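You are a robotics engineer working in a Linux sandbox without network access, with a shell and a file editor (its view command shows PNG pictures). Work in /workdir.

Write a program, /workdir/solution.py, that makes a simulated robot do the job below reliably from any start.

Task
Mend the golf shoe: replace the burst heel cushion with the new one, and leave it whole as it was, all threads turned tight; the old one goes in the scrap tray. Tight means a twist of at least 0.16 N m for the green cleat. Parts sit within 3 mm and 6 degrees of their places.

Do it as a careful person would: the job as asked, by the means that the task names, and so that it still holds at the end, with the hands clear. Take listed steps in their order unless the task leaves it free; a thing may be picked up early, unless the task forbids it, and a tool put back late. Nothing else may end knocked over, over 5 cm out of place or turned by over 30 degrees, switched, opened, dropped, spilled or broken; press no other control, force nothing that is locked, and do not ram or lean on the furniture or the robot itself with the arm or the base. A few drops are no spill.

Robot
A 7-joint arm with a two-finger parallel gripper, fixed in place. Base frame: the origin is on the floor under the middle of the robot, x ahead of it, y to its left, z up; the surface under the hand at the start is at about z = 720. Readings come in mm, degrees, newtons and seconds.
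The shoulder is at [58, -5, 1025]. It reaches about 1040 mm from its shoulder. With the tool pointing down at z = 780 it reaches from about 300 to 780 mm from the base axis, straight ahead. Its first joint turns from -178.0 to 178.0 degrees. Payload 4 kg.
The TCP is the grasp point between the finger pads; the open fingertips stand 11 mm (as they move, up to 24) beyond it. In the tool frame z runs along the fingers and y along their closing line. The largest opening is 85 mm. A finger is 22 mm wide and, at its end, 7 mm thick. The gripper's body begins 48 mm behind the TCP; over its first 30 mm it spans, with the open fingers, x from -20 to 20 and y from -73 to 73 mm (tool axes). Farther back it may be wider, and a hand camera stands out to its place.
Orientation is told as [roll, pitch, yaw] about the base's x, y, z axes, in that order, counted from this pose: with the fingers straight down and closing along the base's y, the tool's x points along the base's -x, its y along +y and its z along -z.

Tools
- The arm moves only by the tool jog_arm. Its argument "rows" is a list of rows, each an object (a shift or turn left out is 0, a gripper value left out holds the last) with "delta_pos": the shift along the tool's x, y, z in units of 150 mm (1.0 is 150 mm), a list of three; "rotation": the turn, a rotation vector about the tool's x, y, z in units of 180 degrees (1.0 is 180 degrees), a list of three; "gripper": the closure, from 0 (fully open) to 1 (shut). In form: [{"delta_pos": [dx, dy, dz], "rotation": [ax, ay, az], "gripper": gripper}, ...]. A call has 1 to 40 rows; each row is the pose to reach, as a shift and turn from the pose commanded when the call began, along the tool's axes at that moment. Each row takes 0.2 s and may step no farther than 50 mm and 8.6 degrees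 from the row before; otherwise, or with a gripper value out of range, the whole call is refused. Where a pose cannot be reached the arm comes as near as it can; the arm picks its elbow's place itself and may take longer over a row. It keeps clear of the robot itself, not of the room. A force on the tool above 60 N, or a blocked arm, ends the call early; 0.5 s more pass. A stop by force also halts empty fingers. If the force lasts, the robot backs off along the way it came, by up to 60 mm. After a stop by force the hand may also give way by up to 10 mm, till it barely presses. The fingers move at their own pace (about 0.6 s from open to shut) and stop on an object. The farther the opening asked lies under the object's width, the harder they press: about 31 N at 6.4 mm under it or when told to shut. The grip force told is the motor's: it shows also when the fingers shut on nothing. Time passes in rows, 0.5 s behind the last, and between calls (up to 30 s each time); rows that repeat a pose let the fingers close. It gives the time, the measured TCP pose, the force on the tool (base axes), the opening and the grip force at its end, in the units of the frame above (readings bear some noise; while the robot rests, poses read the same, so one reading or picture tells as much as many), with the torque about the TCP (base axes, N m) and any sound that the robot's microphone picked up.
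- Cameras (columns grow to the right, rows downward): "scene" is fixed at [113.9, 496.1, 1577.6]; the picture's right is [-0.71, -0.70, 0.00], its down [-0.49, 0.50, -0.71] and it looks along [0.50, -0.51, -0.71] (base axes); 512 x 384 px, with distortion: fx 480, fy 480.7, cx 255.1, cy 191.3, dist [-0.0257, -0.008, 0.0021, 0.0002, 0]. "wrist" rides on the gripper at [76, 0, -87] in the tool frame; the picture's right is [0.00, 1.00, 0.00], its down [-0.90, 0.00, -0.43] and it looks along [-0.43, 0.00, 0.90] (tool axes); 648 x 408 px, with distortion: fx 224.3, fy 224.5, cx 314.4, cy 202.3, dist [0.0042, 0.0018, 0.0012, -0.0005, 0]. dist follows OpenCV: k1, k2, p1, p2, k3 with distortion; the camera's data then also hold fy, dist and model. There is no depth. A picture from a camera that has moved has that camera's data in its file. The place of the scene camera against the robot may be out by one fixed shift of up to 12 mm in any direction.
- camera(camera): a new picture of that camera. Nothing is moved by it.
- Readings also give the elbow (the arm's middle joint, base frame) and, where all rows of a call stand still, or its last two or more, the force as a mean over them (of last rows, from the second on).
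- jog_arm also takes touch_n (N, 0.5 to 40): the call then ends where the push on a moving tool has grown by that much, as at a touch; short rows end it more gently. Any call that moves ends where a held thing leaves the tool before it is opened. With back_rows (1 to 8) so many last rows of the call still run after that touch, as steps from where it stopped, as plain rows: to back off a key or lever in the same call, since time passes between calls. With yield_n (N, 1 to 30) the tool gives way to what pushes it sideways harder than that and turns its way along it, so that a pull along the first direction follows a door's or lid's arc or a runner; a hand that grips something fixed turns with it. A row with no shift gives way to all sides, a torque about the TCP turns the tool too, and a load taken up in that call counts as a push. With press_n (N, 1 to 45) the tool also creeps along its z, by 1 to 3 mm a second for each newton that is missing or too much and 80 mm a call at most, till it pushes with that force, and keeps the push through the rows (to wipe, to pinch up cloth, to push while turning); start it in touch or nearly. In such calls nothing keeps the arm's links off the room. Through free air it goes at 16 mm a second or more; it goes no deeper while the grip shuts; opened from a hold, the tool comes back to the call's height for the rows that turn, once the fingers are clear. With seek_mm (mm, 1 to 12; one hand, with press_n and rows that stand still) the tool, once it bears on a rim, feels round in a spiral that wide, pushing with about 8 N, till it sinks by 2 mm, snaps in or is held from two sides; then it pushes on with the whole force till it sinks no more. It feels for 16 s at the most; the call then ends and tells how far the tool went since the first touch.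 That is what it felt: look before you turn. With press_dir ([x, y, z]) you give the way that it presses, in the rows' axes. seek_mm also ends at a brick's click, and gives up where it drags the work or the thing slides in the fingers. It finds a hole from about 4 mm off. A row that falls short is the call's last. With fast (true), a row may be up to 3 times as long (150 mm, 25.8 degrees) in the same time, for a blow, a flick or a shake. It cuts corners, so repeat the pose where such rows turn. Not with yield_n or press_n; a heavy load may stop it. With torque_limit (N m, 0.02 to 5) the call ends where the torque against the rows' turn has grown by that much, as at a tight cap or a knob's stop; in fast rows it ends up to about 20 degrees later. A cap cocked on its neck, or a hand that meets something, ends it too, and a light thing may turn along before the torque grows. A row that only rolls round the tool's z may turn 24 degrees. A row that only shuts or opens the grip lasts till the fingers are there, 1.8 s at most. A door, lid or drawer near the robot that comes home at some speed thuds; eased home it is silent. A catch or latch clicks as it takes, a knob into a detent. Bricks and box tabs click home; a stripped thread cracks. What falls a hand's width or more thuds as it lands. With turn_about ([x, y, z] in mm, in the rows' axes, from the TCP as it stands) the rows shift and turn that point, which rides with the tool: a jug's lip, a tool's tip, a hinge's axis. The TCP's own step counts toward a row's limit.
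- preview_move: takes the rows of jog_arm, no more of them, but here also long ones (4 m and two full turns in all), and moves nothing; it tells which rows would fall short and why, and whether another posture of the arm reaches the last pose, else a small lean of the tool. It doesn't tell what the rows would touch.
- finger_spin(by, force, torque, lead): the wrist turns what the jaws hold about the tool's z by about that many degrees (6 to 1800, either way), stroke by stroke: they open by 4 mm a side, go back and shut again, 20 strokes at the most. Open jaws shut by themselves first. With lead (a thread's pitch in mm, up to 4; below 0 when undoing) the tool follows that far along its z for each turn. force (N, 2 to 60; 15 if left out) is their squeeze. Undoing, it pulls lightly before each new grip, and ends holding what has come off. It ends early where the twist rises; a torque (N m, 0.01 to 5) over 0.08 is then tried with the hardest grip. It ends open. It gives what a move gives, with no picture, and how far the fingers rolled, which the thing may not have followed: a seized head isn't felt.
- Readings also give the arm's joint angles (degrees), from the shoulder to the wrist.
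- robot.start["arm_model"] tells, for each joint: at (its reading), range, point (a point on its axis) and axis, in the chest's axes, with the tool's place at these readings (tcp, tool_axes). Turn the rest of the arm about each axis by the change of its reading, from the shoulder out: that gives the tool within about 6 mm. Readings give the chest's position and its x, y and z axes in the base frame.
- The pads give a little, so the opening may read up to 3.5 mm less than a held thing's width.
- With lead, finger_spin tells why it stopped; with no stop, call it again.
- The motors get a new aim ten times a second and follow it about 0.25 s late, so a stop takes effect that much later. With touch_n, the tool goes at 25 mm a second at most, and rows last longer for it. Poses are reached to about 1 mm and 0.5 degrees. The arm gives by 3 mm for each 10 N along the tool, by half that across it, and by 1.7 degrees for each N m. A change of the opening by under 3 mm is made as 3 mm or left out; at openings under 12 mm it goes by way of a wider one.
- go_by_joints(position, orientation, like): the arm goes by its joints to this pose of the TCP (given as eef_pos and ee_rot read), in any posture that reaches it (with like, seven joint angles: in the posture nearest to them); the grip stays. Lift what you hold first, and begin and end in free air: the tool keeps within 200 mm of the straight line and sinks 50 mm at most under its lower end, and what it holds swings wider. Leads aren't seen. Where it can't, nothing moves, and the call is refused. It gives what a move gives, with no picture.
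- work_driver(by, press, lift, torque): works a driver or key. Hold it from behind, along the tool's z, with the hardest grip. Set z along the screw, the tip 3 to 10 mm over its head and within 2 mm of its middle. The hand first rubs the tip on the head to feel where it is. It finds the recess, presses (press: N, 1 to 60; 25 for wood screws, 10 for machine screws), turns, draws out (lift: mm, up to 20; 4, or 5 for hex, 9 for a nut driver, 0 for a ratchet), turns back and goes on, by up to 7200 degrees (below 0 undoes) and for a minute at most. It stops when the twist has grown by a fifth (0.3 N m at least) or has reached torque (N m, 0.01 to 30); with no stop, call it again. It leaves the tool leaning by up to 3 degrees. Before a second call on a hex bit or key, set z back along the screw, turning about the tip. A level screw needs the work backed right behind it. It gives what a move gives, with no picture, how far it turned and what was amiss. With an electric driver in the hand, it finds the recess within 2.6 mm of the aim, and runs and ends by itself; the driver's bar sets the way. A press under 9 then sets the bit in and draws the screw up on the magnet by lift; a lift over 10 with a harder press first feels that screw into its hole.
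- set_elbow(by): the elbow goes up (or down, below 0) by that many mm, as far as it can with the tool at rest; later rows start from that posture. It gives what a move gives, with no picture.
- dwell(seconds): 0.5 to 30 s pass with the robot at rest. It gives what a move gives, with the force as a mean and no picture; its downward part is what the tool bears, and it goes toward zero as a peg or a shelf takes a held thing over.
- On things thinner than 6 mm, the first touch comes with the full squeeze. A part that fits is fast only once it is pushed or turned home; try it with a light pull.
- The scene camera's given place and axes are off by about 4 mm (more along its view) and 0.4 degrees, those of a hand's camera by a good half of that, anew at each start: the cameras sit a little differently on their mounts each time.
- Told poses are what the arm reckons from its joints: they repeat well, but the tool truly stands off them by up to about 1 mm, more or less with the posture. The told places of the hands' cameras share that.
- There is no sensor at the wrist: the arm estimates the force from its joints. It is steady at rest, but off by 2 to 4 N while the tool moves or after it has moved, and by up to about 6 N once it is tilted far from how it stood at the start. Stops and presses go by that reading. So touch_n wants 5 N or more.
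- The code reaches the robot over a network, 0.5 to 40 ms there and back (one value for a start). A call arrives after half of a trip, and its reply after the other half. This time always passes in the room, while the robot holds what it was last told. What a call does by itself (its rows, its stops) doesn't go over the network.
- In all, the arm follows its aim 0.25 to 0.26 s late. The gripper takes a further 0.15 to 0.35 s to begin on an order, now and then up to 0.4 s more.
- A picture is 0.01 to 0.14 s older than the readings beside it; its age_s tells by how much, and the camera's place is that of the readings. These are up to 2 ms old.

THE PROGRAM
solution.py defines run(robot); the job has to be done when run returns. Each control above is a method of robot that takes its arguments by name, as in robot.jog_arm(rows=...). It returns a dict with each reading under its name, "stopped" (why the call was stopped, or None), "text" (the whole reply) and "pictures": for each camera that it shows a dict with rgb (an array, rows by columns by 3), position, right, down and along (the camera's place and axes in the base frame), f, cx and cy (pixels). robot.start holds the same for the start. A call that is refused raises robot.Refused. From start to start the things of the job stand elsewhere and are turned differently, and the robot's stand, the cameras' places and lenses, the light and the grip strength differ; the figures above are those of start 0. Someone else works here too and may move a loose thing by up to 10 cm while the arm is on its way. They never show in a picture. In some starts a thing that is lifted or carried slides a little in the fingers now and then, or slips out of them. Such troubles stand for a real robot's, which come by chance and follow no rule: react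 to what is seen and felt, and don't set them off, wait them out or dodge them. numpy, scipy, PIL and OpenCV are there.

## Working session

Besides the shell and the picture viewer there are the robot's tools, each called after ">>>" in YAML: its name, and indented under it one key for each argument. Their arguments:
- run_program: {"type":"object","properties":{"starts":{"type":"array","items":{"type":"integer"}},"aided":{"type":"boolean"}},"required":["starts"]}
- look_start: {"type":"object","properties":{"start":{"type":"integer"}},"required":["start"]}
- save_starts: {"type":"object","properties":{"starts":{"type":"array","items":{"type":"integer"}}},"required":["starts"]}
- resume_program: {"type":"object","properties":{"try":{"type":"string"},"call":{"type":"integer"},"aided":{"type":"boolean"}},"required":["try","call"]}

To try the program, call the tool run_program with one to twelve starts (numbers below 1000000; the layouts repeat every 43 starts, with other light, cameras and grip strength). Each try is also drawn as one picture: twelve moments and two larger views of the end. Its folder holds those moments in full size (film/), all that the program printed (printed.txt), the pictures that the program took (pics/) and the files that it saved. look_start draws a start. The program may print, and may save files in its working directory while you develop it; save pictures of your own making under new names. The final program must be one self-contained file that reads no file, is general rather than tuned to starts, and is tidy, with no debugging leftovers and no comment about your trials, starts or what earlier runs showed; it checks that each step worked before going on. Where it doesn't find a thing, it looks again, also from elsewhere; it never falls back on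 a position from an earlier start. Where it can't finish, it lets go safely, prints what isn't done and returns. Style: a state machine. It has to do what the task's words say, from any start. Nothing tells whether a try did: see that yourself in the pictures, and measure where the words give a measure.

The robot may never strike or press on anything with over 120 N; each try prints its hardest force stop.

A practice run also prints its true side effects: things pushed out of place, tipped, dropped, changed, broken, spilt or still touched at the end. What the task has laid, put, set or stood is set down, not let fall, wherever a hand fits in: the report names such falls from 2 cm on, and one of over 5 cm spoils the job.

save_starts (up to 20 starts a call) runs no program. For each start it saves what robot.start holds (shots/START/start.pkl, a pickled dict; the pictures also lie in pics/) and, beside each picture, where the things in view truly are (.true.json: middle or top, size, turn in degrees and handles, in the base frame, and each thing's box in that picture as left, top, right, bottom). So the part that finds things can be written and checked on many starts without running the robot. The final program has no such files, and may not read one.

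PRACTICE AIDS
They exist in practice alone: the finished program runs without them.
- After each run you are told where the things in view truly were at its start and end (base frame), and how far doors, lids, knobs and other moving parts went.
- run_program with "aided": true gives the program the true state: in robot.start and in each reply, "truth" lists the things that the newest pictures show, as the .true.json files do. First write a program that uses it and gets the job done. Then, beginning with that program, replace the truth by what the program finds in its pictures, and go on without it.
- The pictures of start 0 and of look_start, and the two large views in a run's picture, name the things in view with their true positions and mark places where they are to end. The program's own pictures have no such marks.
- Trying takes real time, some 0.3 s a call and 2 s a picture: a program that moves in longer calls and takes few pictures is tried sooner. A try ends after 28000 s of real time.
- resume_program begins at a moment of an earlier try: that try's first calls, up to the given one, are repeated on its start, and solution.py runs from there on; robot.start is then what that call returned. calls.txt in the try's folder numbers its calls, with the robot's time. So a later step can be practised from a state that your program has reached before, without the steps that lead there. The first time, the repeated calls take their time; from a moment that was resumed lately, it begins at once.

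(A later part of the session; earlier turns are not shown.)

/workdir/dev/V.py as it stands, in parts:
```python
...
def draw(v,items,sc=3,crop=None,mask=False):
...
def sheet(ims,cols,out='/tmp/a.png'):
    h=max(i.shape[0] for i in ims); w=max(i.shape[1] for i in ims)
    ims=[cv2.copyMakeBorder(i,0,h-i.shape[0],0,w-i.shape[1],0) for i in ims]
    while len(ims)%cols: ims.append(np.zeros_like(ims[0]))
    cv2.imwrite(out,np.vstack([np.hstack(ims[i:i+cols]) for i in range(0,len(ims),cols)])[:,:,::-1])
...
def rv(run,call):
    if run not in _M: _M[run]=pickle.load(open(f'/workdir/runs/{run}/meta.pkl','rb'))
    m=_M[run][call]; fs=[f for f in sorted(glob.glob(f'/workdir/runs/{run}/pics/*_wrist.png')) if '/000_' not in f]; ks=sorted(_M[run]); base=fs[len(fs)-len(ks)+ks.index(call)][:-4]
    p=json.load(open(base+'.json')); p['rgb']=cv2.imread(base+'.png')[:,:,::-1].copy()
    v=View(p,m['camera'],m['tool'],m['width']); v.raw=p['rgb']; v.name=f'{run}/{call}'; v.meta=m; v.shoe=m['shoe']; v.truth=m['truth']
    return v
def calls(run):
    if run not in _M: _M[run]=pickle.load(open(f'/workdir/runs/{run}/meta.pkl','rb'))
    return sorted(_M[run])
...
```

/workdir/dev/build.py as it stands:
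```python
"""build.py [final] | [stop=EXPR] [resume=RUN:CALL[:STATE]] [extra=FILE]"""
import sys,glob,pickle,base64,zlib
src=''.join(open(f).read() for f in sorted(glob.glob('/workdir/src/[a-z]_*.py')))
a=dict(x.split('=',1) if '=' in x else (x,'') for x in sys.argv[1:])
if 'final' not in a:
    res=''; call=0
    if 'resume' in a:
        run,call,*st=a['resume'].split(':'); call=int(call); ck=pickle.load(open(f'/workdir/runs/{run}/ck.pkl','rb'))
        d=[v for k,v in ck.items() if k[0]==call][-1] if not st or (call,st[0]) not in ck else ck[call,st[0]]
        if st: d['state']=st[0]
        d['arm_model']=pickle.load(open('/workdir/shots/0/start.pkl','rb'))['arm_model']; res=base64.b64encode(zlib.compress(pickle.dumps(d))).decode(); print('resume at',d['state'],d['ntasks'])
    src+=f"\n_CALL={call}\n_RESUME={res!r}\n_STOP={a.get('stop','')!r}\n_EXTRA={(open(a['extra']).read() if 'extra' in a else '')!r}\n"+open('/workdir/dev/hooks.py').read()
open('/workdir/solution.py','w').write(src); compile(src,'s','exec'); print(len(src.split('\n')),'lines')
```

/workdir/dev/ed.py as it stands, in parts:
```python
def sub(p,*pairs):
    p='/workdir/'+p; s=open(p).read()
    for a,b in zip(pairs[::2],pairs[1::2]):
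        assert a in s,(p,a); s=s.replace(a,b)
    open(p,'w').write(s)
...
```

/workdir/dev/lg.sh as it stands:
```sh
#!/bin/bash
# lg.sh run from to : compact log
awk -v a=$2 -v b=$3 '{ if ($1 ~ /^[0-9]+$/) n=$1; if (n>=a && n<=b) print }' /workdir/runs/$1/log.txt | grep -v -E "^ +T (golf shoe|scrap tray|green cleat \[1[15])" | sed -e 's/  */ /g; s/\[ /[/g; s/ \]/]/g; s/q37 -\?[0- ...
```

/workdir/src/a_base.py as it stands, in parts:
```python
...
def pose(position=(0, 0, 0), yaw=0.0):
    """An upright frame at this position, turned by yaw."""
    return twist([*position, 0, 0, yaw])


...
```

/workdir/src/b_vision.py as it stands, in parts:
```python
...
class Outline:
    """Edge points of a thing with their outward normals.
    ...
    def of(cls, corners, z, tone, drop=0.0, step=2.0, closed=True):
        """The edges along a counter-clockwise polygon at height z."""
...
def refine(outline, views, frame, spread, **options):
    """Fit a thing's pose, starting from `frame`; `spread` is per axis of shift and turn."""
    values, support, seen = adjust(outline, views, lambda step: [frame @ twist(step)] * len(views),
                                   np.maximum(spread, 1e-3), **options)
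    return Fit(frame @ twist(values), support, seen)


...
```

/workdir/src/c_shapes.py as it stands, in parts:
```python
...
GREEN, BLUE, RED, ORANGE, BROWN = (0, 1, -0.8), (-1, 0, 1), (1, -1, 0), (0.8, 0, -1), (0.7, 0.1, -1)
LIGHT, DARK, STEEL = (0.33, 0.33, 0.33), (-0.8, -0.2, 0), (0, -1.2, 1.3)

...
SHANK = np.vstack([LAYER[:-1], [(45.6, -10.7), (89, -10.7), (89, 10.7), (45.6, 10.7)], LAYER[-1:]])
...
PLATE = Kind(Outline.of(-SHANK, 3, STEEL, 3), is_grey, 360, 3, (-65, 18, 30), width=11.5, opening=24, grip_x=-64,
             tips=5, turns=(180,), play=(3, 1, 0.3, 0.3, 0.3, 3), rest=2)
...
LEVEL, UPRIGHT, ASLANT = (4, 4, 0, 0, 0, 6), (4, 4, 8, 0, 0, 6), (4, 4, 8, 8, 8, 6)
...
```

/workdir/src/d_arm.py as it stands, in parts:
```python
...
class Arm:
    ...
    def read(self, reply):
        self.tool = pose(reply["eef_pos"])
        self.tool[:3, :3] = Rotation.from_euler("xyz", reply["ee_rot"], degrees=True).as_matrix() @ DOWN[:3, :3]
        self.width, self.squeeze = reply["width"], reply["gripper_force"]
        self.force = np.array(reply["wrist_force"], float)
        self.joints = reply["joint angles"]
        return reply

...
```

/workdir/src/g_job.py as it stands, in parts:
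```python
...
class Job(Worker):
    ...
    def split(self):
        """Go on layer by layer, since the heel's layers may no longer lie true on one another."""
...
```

```bash
cd /workdir && cat runs/025_start17/printed.txt; grep -n -E "see_hold|^== (insert|park)" runs/025_start17/log.txt | cut -c1-130 | tail -60; for r in runs/02[2345]_*; do if grep -q "insert the shank" $r/log.txt 2>/dev/null; then echo $r; awk '/^== /{s=$0} /see_hold/{ if (s ~ /insert the shank/) print "   ", $0}' $r/log.txt | cut -c1-100; fi; done
```

```text
Stopped: no headway in the state 'approach'.
Not done: fit the shank plate.
Not done: fit the heel tread.
Not done: fit the front heel cleat.
Not done: fit the rear heel cleat.
Not done: tighten the front heel cleat.
Not done: tighten the rear heel cleat.
Not done: look in the tray for the burst cushion.
Not done: look over the heel's three layers.
find_shoe | uns par | uns par | loc app par DROP recover loc split loc app loc app par app par app | loc app par app | loc app | app scrap check_scrap | loc app par app par recover loc app ins | app par app ins | app ins par app loc app ins par app loc app ins par app loc app ins par app ins par app ins par app ins par app par recover loc app loc app loc app loc real 2085
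76:== park the rear heel cleat (call 47, real 378)
78:      see_hold False [  0.     0.   -26.99   0.     0.    -0.  ]
103:== park the front heel cleat (call 65, real 747)
105:      see_hold False [  0.     0.   -26.99   0.     0.    -0.  ]
150:== park the heel's three layers (call 88, real 807)
153:      see_hold True [  9.33   0.57 -23.26  -0.08  -0.14  -0.26]
270:== park the heel tread (call 132, real 909)
273:      see_hold False [  6.8   -0.45 -34.25 -70.24  -0.05 165.35]
300:== park the heel tread (call 153, real 968)
303:      see_hold True [ 11.42   0.44 -28.61   0.02  -2.23  -0.66]
377:== park the shank plate (call 194, real 1046)
380:      see_hold False [-63.86   0.   -30.21  -0.    -0.3    0.11]
520:== park the new cushion (call 274, real 1222)
523:      see_hold False [ -4.53  -0.07 -30.68  -0.2   23.83  -0.82]
549:== park the new cushion (call 294, real 1262)
552:      see_hold True [  2.41  -0.01 -30.98  -0.01   4.79  -0.16]
594:== insert the new cushion (call 314, real 1304)
601:      see_hold True [ -0.12  -0.   -31.46   0.     0.51  -0.09]
604:      see_hold True [ -0.13  -0.   -31.2   -0.    -0.03  -0.09]
639:== park the heel wedge (call 344, real 1367)
642:      see_hold False [  0.31   0.37 -30.11  -0.11  40.1   -0.96]
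668:== insert the heel wedge (call 364, real 1410)
675:      see_hold True [  7.72   0.24 -24.53  -0.11   3.52  -1.76]
678:      see_hold True [  7.68   0.16 -24.51  -0.05   3.52  -1.89]
712:== insert the shank plate (call 393, real 1471)
719:      see_hold True [-63.42  -0.12 -30.27  -0.    -0.11  -0.54]
723:      see_hold False [-63.42  -0.12 -30.27  -0.    -0.11  -0.54]
724:== park the shank plate (call 401, real 1489)
727:      see_hold False [-63.42  -0.12 -30.27  -0.    -0.11  -0.54]
787:== insert the shank plate (call 436, real 1558)
794:      see_hold True [-64.2   -0.26 -30.2   -0.    -0.11  -0.67]
798:      see_hold False [-64.2   -0.26 -30.2   -0.    -0.11  -0.67]
799:== park the shank plate (call 444, real 1579)
802:      see_hold False [-64.2   -0.26 -30.2   -0.    -0.11  -0.67]
858:== insert the shank plate (call 476, real 1636)
865:      see_hold False [-63.84   0.   -29.64   0.     0.1    0.27]
866:== park the shank plate (call 481, real 1643)
868:      see_hold False [-63.84   0.   -29.64   0.     0.1    0.27]
927:== insert the shank plate (call 514, real 1705)
934:      see_hold True [-64.02  -0.17 -30.28  -0.    -0.01  -0.74]
938:      see_hold False [-64.02  -0.17 -30.28  -0.    -0.01  -0.74]
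939:== park the shank plate (call 522, real 1725)
942:      see_hold False [-64.02  -0.17 -30.28  -0.    -0.01  -0.74]
969:== insert the shank plate (call 543, real 1768)
976:      see_hold True [-64.23  -0.03 -29.7    0.    -0.21  -0.67]
980:      see_hold False [-64.23  -0.03 -29.7    0.    -0.21  -0.67]
981:== park the shank plate (call 551, real 1786)
984:      see_hold False [-64.23  -0.03 -29.7    0.    -0.21  -0.67]
1011:== insert the shank plate (call 572, real 1830)
1018:      see_hold True [-64.8   -0.2  -30.51  -0.    -0.31  -0.61]
1022:      see_hold False [-64.8   -0.2  -30.51  -0.    -0.31  -0.61]
1023:== park the shank plate (call 580, real 1851)
1026:      see_hold False [-64.8   -0.2  -30.51  -0.    -0.31  -0.61]
1053:== insert the shank plate (call 601, real 1894)
1060:      see_hold True [-64.08  -0.1  -29.67  -0.     0.    -0.65]
1064:      see_hold False [-64.08  -0.1  -29.67  -0.     0.    -0.65]
1065:== park the shank plate (call 609, real 1914)
1068:      see_hold False [-64.08  -0.1  -29.67  -0.     0.    -0.65]
1095:== park the shank plate (call 630, real 1962)
runs/022_start12
          see_hold True [-63.65  -0.3  -29.7   -0.01  -0.21  -0.19]
          see_hold True [-63.52  -0.28 -29.56  -0.02  -0.24   0.07]
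runs/022_start26
          see_hold True [-63.68  -0.43 -28.75  -0.01   0.19   0.37]
          see_hold True [-63.7   -0.33 -28.64  -0.     0.18  -0.01]
runs/022_start28
          see_hold True [-64.23  -0.06 -29.85  -0.    -0.11  -0.22]
          see_hold True [-64.17   0.08 -29.78  -0.    -0.13   0.05]
runs/024_start12
          see_hold True [-63.94  -0.2  -29.38  -0.    -0.02   0.02]
          see_hold True [-63.92  -0.12 -29.25   0.    -0.03  -0.05]
runs/025_start1
          see_hold True [-64.48  -0.28 -29.8   -0.01  -0.12  -0.32]
          see_hold True [-64.43  -0.07 -29.65  -0.01  -0.15  -0.19]
runs/025_start16
          see_hold True [-64.31  -0.06 -29.45  -0.01   0.28  -0.12]
          see_hold True [-64.32   0.07 -29.34  -0.     0.24  -0.08]
runs/025_start17
          see_hold True [-63.42  -0.12 -30.27  -0.    -0.11  -0.54]
          see_hold False [-63.42  -0.12 -30.27  -0.    -0.11  -0.54]
          see_hold True [-64.2   -0.26 -30.2   -0.    -0.11  -0.67]
          see_hold False [-64.2   -0.26 -30.2   -0.    -0.11  -0.67]
          see_hold False [-63.84   0.   -29.64   0.     0.1    0.27]
          see_hold True [-64.02  -0.17 -30.28  -0.    -0.01  -0.74]
          see_hold False [-64.02  -0.17 -30.28  -0.    -0.01  -0.74]
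          see_hold True [-64.23  -0.03 -29.7    0.    -0.21  -0.67]
          see_hold False [-64.23  -0.03 -29.7    0.    -0.21  -0.67]
          see_hold True [-64.8   -0.2  -30.51  -0.    -0.31  -0.61]
          see_hold False [-64.8   -0.2  -30.51  -0.    -0.31  -0.61]
          see_hold True [-64.08  -0.1  -29.67  -0.     0.    -0.65]
          see_hold False [-64.08  -0.1  -29.67  -0.     0.    -0.65]
```

```bash
cd /workdir && bash dev/lg.sh 025_start17 380 445 150 | cut -c1-150 | head -90; cat > /tmp/t.py <<'E'
exec(open('/workdir/dev/V.py').read())
run='025_start17'
cs=[c for c in calls(run) if 394<=c<=404]
print(cs)
ims=[]
for c in cs[-3:]:
    v=rv(run,c); ih=v.meta['in_hand']
    f=refine(PLATE.outline,[v],v.tool@ih,PLATE.play,reaches=(6,4,3,2,2,1.5)); print(c,f.support,f.seen)
    ims.append(draw(v,[(PLATE.outline,f.pose)],2,crop=(150,0,500,408)))
sheet(ims,3)
E
python3 /tmp/t.py
```

```text
380 718s jog 3 {'touch_n': 6.0} [682.9 264.7 899.3] [-0.4 0. 89.5] F [0.2 0.7 1.2] w 0.0 34.9 -107 row 3: TOUCH
381 719s jog 1 [683.5 265. 931.9] [0. 0.1 90.] F [-1. 0.5 0.6] w 0.0 34.6 -107 
 feel_top 0.00
== end_task the heel wedge (call 381, real 1453)
== begin_task the shank plate (call 381, real 1453)
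== approach the shank plate (call 381, real 1453)
382 720s jog 1 [683.2 265.6 964.6] [0. 0. 90.] F [0.1 1.8 2.] w 0.0 34.2 -109 
383 722s jog 5 [552. 92.6 964.9] [0.2 0.1 89.5] F [0.1 1.9 1.8] w 24.1 0.0 -90 
384 724s jog 7 [553.4 93.2 804.3] [0.3 0.2 89.4] F [0.3 3.2 1.4] w 24.1 0.1 -86 
385 724s jog 2 [517.3 58.3 829.6] [0. 0. 89.5] F [1.2 0.1 0.3] w 24.1 0.0 -82 
386 picture
387 726s jog 2 [552.4 93.4 803.4] [0.1 0.2 89.5] F [-0.9 0.9 1.6] w 24.1 0.0 -86 
388 picture
 spot r25 n2 U [236.02 -129.99 -129.29 -0. -0. -0.39] sup 0.88 seen 0.89
 spot r25 n2 A [235.91 -130.01 -129.05 -0.1 -0.59 -0.4] sup 0.88 seen 0.89
== grasp the shank plate (call 388, real 1463)
389 727s jog 2 [553.2 92.9 770.9] [0.1 0.1 89.5] F [0.5 2. 1.3] w 24.1 0.1 -84 
390 728s jog 3 {'touch_n': 6.0} [553.2 92.5 759.4] [0. 0.1 89.4] F [-1.8 1. 1.8] w 24.1 0.1 -84 
391 picture
 spot r4 n1 A [235.97 -129.97 -130.15 -0.25 0.7 -0.58] sup 0.59 seen 0.93
392 729s jog 1 [553.1 92.6 759.3] [0. 0.1 89.5] F [-1.7 1.1 2.5] w 11.9 42.7 -84 
== lift the shank plate (call 392, real 1468)
393 732s jog 9 {'touch_n': 15} [553.4 93. 801.8] [0. 0.1 89.5] F [0.6 0.7 2.3] w 11.9 43.0 -85 
== deliver the shank plate (call 393, real 1471)
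== insert the shank plate (call 393, real 1471)
394 733s jog 5 [552.6 92.1 964.9] [0. 0.1 89.5] F [-2.5 0.8 1.2] w 11.9 42.7 -90 
395 734s jog 3 [593. 214.9 964.5] [0.1 0.2 89.4] F [-2.1 1. 0.4] w 11.9 42.8 -103 
396 735s jog 1 [592.9 214.7 966.] [0. 0. 89.5] F [-1.8 3.1 1.4] w 11.9 42.6 -103 
397 picture
 watch_shoe True [683.2 264.7 860.05] -90.18
398 picture
 see_hold True [-63.42 -0.12 -30.27 -0. -0.11 -0.54]
399 740s jog 20 [658.8 204.9 944.3] [-0.3 0.1 -141.6] F [-0.1 -0.2 0.5] w 11.9 43.3 18 
400 742s jog 8 [683.7 201.1 935.8] [0. 0.4 -89.6] F [-0.6 1.5 1.] w 11.9 43.2 68 
401 picture
 see_hold False [-63.42 -0.12 -30.27 -0. -0.11 -0.54]
== park the shank plate (call 401, real 1489)
402 743s jog 1 [683.8 200.6 964.4] [-0.1 0.4 -89.7] F [-0.8 1.6 0.3] w 11.9 43.0 68 
403 picture
 see_hold False [-63.42 -0.12 -30.27 -0. -0.11 -0.54]
404 748s jog 20 [589.7 132.3 965.] [-0.2 0.4 142.] F [0.3 3.3 2.1] w 11.9 42.4 -47 
405 750s jog 8 [551.8 104.5 965.8] [-0.2 0.1 90.2] F [0. 1. 0.6] w 11.9 42.8 -91 
406 752s jog 7 [553. 104.3 793.8] [-0.2 0.1 90.3] F [1.1 2.1 0.4] w 11.9 42.7 -86 
407 753s jog 6 {'touch_n': 6.0} [552.3 104.7 767.5] [-0.1 0.2 90.3] F [-0.1 1. 0.4] w 11.9 43.1 -85 
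408 755s jog 8 {'touch_n': 6.0} [553.1 105.3 760.1] [0. 0.5 90.2] F [0.1 0.4 1.3] w 11.9 43.0 -85 row 5: TOUCH
409 756s jog 1 [552.1 104.4 759.6] [-0.1 0.2 90.3] F [-0.3 0.9 1.8] w 23.5 0.0 -85 
410 757s jog 3 [552.1 104.6 804.6] [-0.1 0.1 90.3] F [-1.4 1.6 0.9] w 23.5 0.0 -86 
== approach the shank plate (call 410, real 1512)
411 759s jog 5 [551.9 104. 965.] [-0.1 0.1 90.3] F [-0.2 3. 0.1] w 23.5 0.0 -91 
412 759s jog 1 [552.1 103.5 965.3] [0.2 -0.2 90.3] F [-0.8 3.1 2.3] w 23.5 0.1 -90 
413 761s jog 7 [553.2 104.5 803.3] [0.2 -0.2 89.8] F [-0.8 0.7 1.4] w 23.5 0.0 -86 
414 762s jog 2 [517.3 69.8 828.8] [0. -0.3 89.8] F [-1.1 1. 1.8] w 23.5 0.1 -83 
415 picture
416 763s jog 2 [553.2 105. 803.4] [0.3 -0.1 89.8] F [-0.8 -0.6 0.9] w 23.5 0.1 -86 
417 picture
 spot r25 n2 U None
 spot r25 n2 A None
== locate the shank plate (call 417, real 1522)
 T new cushion [-0.3 -0.2 4.] 90.0 0
 T orange heel wedge [-1.3 0.8 8.] -90.0 0
 T grey shank plate [202.1 -130.6 -124.] 90.0 0
 T black heel tread [-148.1 -69.7 -126.1] -90.0 0
 T green cleat [-51.9 -129.4 -124.1] -45.0 0
 T green cleat [8.1 -130.2 -124.] -45.0 0
418 766s jog 5 [552.4 104.9 964.5] [0.2 -0.2 89.8] F [0.8 0.6 1.7] w 23.5 0.1 -91 
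419 768s jog 4 [683. 214.7 965.8] [-0.1 0.1 89.7] F [0.3 0.4 2.5] w 84.7 0.0 -103 
420 769s jog 1 [683. 214.6 965.7] [-0.1 0.1 89.7] F [0.3 0.5 2.7] w 84.7 0.1 -103 
421 picture
 watch_shoe True [683.01 264.67 860.05] -90.18
422 772s jog 5 [553.6 34.2 974.5] [-0.2 0. 89.8] F [-0.9 1.4 2.1] w 84.7 0.1 -83 
423 picture
 spot r260 n1 A [223.91 -129.84 -127.3 -0.8 -1.59 0.58] sup 0.90 seen 1.00
 spot r260 n1 A [224.67 -129.87 -123. -0.89 -3.85 0.48] sup 0.91 seen 1.00
424 774s jog 2 [552.4 -37.2 974.7] [-0.1 -0.1 89.8] F [0.3 1.2 0.9] w 84.7 0.0 -75 
425 picture
 spot r25 n2 A [224.09 -129.92 -127.21 -0.18 -1.06 0.39] sup 0.90 seen 1.00
== approach the shank plate (call 425, real 1538)
426 776s jog 4 [552.2 105.8 964.7] [0.1 1.1 90.4] F [-2.2 -0.6 -0.1] w 24.1 0.0 -92 
427 778s jog 7 [552.3 105.8 805.8] [0.2 1.1 90.3] F [-0.1 0.9 2.8] w 24.1 0.0 -88 
428 779s jog 2 [517. 70.7 832.1] [0. 1. 90.3] F [-0.7 2.8 1.3] w 24.1 0.1 -85 
429 picture
430 781s jog 2 [552.2 105. 807.] [0.1 1.1 90.3] F [-0.7 -0.1 1.] w 24.1 0.1 -88 
431 picture
 spot r25 n2 U [223.95 -130.2 -129.85 -0. -0. 0.11] sup 0.88 seen 0.89
 spot r25 n2 A [224.06 -130.17 -130.03 -0.33 0.63 0.15] sup 0.90 seen 0.89
== grasp the shank plate (call 431, real 1547)
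432 782s jog 2 [552.5 104.3 771.2] [0.3 -0.2 90.3] F [-1.4 0.6 1.] w 24.1 0.0 -85 
433 783s jog 3 {'touch_n': 6.0} [551.8 105. 759.3] [0. 0.1 89.9] F [-0.3 1.8 3.2] w 24.1 0.1 -86 
434 picture
 spot r4 n1 A [224.03 -129.93 -129.9 -0.29 0.8 0.38] sup 0.63 seen 0.86
[397, 398, 401, 403]
398 0.5327868852459017 0.6892655367231638
401 0.38016528925619836 0.6836158192090396
403 0.4380165289256198 0.6836158192090396
```

View /tmp/a.png

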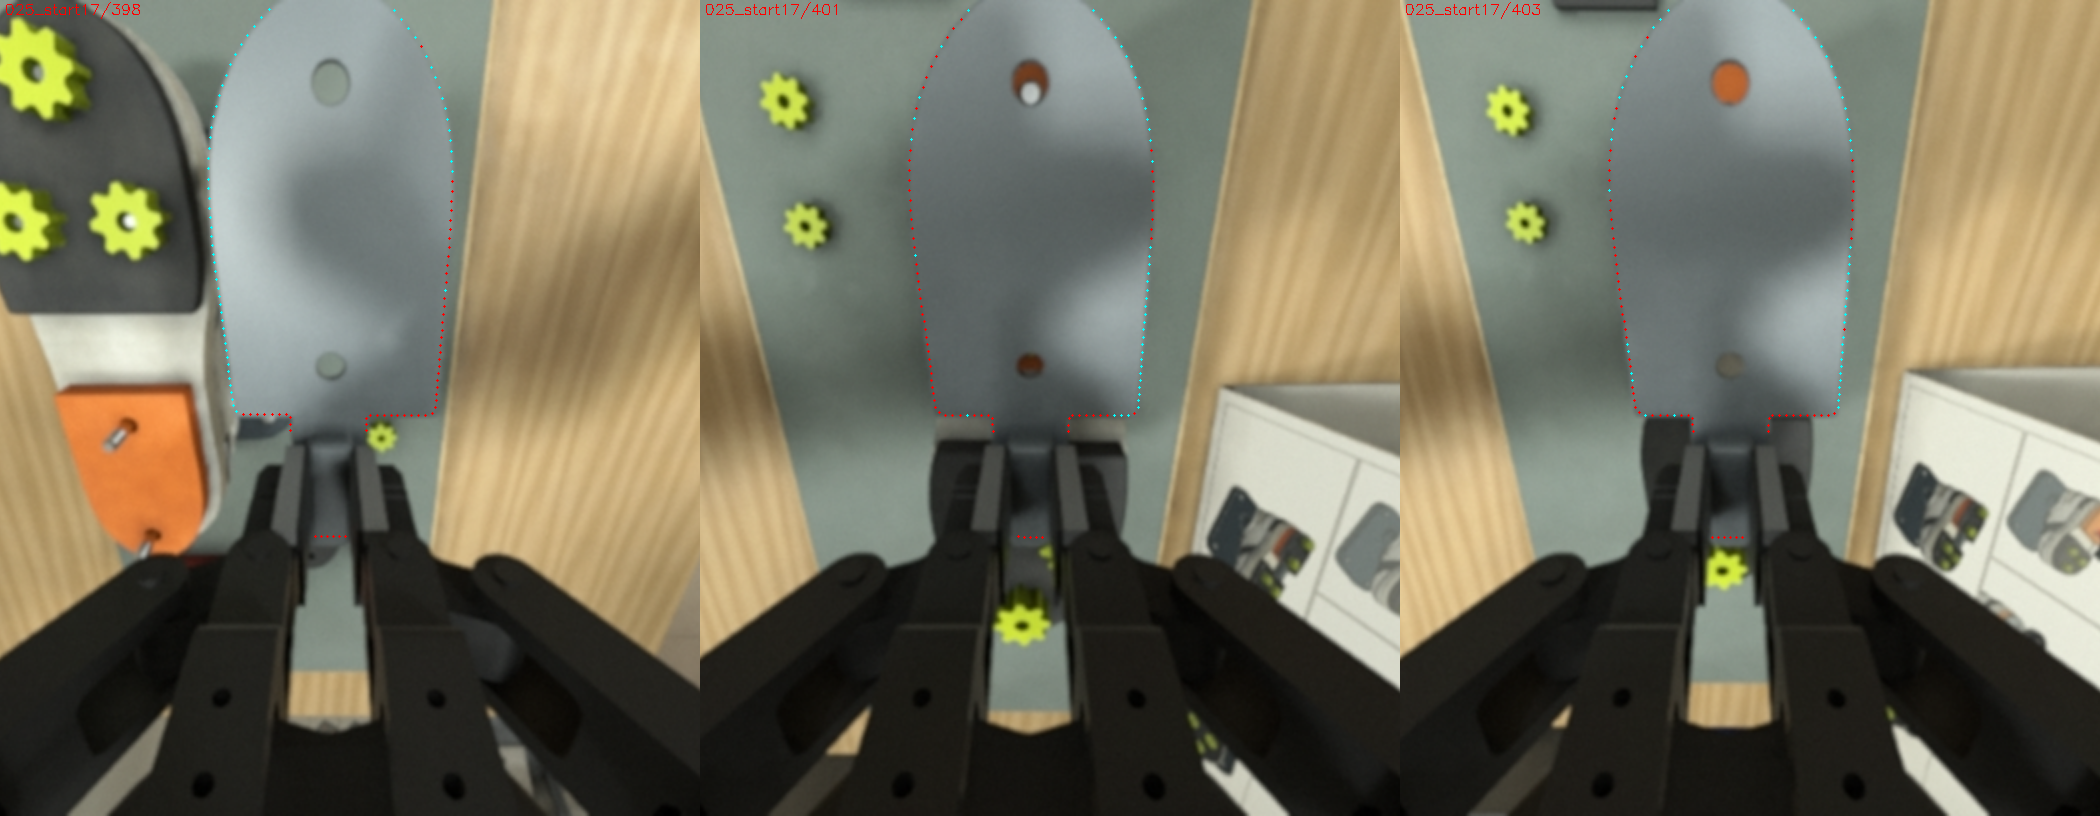

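```bash
cd /workdir && cat > /tmp/t.py <<'E'
exec(open('/workdir/dev/V.py').read())
import re
rng=np.random.default_rng(0)
for run in ['025_start17','025_start1','025_start16','024_start12','022_start26']:
    L=open(f'runs/{run}/log.txt').read().split('\n'); cs=[]; st=''
    for i,l in enumerate(L):
        if l.startswith('=='): st=l
        if 'see_hold' in l and 'shank' in st: cs.append(int(L[i-1].split()[0]))
    print(run)
    for c in cs[:6]:
        v=rv(run,c); ih=v.meta['in_hand']; out=[]
        for k in (1,1.5,2,3):
            o=Outline.of(-SHANK,3,np.array(STEEL)*k,3)
            f=refine(o,[v],v.tool@ih,PLATE.play,reaches=(6,4,3,2,2,1.5))
            bad=[refine(o,[v],v.tool@ih@pose((rng.uniform(-10,10),s*rng.uniform(15,40),0),rng.uniform(-20,20)),ASLANT,reaches=(4,4,3,2,2,1.5)).support for s in (1,-1,1,-1)]
            out.append(f"{f.support:.2f}/{max(bad):.2f}")
        print('  ',c,*out)
E
python3 /tmp/t.py
```

```text
025_start17
   196 0.26/0.03 0.30/0.04 0.32/0.07 0.36/0.09
   398 0.53/0.11 0.61/0.13 0.67/0.11 0.71/0.15
   401 0.38/0.18 0.80/0.03 0.83/0.14 0.85/0.10
   403 0.44/0.12 0.76/0.08 0.79/0.23 0.87/0.27
   441 0.48/0.10 0.54/0.09 0.55/0.09 0.63/0.07
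   444 0.41/0.22 0.74/0.02 0.82/0.07 0.87/0.14
025_start1
   326 0.11/0.09 0.13/0.11 0.14/0.18 0.18/0.15
   468 0.54/0.22 0.62/0.07 0.69/0.22 0.75/0.19
   471 0.71/0.02 0.80/0.06 0.84/0.04 0.86/0.17
025_start16
   314 0.90/0.01 0.93/0.09 0.93/0.11 0.93/0.22
   388 0.57/0.12 0.70/0.17 0.72/0.18 0.73/0.32
   391 0.66/0.03 0.76/0.05 0.80/0.13 0.81/0.26
024_start12
   249 0.06/0.10 0.11/0.15 0.16/0.17 0.17/0.23
   323 0.62/0.09 0.74/0.10 0.77/0.16 0.75/0.24
   326 0.70/0.11 0.80/0.08 0.80/0.07 0.78/0.22
022_start26
   135 0.76/0.05 0.81/0.07 0.83/0.16 0.85/0.26
   295 0.53/0.14 0.59/0.21 0.64/0.17 0.64/0.29
   298 0.67/0.09 0.73/0.11 0.73/0.12 0.74/0.28
```

```bash
cd /workdir && cat dev/ed.py; cat > /tmp/e.py <<'E'
exec(open('/workdir/dev/ed.py').read())
sub('src/c_shapes.py','(0, -1.2, 1.3)','(0, -2.4, 2.6)')
E
python3 /tmp/e.py; python3 dev/build.py final; awk 'length>120{print FILENAME": "FNR": "length}' solution.py
cat > /tmp/u.py <<'E'
import ast,collections
src=open('/workdir/solution.py').read(); t=ast.parse(src)
names=collections.Counter()
for n in ast.walk(t):
    if isinstance(n,ast.Name) and isinstance(n.ctx,ast.Load): names[n.id]+=1
    if isinstance(n,ast.Attribute) and isinstance(n.ctx,ast.Load): names[n.attr]+=1
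for n in ast.walk(t):
    if isinstance(n,(ast.FunctionDef,ast.ClassDef)) and not names[n.name] and not n.name.startswith('__'): print('unused def',n.name)
    if isinstance(n,ast.Name) and isinstance(n.ctx,ast.Store) and not names[n.id] and n.id!='_': print('unused name',n.id,n.lineno)
    if isinstance(n,ast.Attribute) and isinstance(n.ctx,ast.Store) and not names[n.attr]: print('unused attr',n.attr,n.lineno)
    if isinstance(n,(ast.Import,ast.ImportFrom)):
        for a in n.names:
            if not names[a.asname or a.name]: print('unused import',a.name)
for f in ast.walk(t):
    if isinstance(f,ast.FunctionDef):
        loads={n.id for n in ast.walk(f) if isinstance(n,ast.Name) and isinstance(n.ctx,ast.Load)}
        for n in ast.walk(f):
            if isinstance(n,ast.Name) and isinstance(n.ctx,ast.Store) and n.id not in loads and n.id!='_': print('unused local',f.name,n.id)
        for a in f.args.args:
            if a.arg not in loads and a.arg!='self': print('unused arg',f.name,a.arg)
E
python3 /tmp/u.py; grep -n -B3 -A2 '^# -----' solution.py | head -80
```

```text
def sub(p,*pairs):
    p='/workdir/'+p; s=open(p).read()
    for a,b in zip(pairs[::2],pairs[1::2]):
        assert a in s,(p,a); s=s.replace(a,b)
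    open(p,'w').write(s)
def between(p,a,b,new):
    p='/workdir/'+p; s=open(p).read(); i=s.index(a); j=s.index(b,i); open(p,'w').write(s[:i]+new+s[j:])
1593 lines
unused arg is_red b
31-    """The thing that was held has left the fingers."""
32-
33-
34:# ---------------------------------------------------------------- poses
35-
36-def pose(position=(0, 0, 0), yaw=0.0):
--
103-    return math.sqrt(57.15 ** 2 - max(width / 2 - 5, 0) ** 2) - 32.3
104-
105-
106:# ---------------------------------------------------------------- outlines
107-
108-class Outline:
--
165-    return PchipInterpolator(run, knots)(np.linspace(0, run[-1], round(run[-1] / step) + 1))
166-
167-
168:# ---------------------------------------------------------------- pictures
169-
170-class View:
--
339-    return found
340-
341-
342:# ---------------------------------------------------------------- the shoe and its parts
343-
344-GREEN, BLUE, RED, ORANGE, BROWN = (0, 1, -0.8), (-1, 0, 1), (1, -1, 0), (0.8, 0, -1), (0.7, 0.1, -1)
--
545-    return twist(values[:6]), shoe @ pose(values[6:9], values[9]), float(np.median(np.abs(misses(values)[:-10])))
546-
547-
548:# ---------------------------------------------------------------- the arm
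549-
550-NEAREST = 245.0             # the wrist keeps this far from the shoulder, so that the elbow is never fully bent
--
710-
711-
712-
713:# ---------------------------------------------------------------- the bench
714-
715-WORKTOP = 720.0             # about where the table is; the true heights are measured
--
985-
986-
987-
988:# ---------------------------------------------------------------- moving, feeling and looking
989-
990-class Worker(Bench):
--
1225-        return grip if self.feel_way(grip, pace=5) < 2 and self.is_at(CLEAT, seat) else None
1226-
1227-
1228:# ---------------------------------------------------------------- the job
1229-
1230-THREAD_PITCH = 1.25
```

```bash
cd /workdir && python3 - <<'E'
import re,glob
fs=sorted(glob.glob('/workdir/src/[a-z]_*.py'))
for i,f in enumerate(fs):
    s=open(f).read().strip('\n')+'\n'
    open(f,'w').write(('\n\n' if i else '')+s)
E
python3 dev/build.py final; grep -c '' solution.py; python3 - <<'E'
s=open('/workdir/solution.py').read(); print('\n\n\n\n' in s)
E
cp -r src bak/src_026; cp solution.py bak/final_026.py; tail -5 solution.py
```

```text
1591 lines
1590
False
        return self.end_task


def run(robot):
    Job(robot).run()
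```

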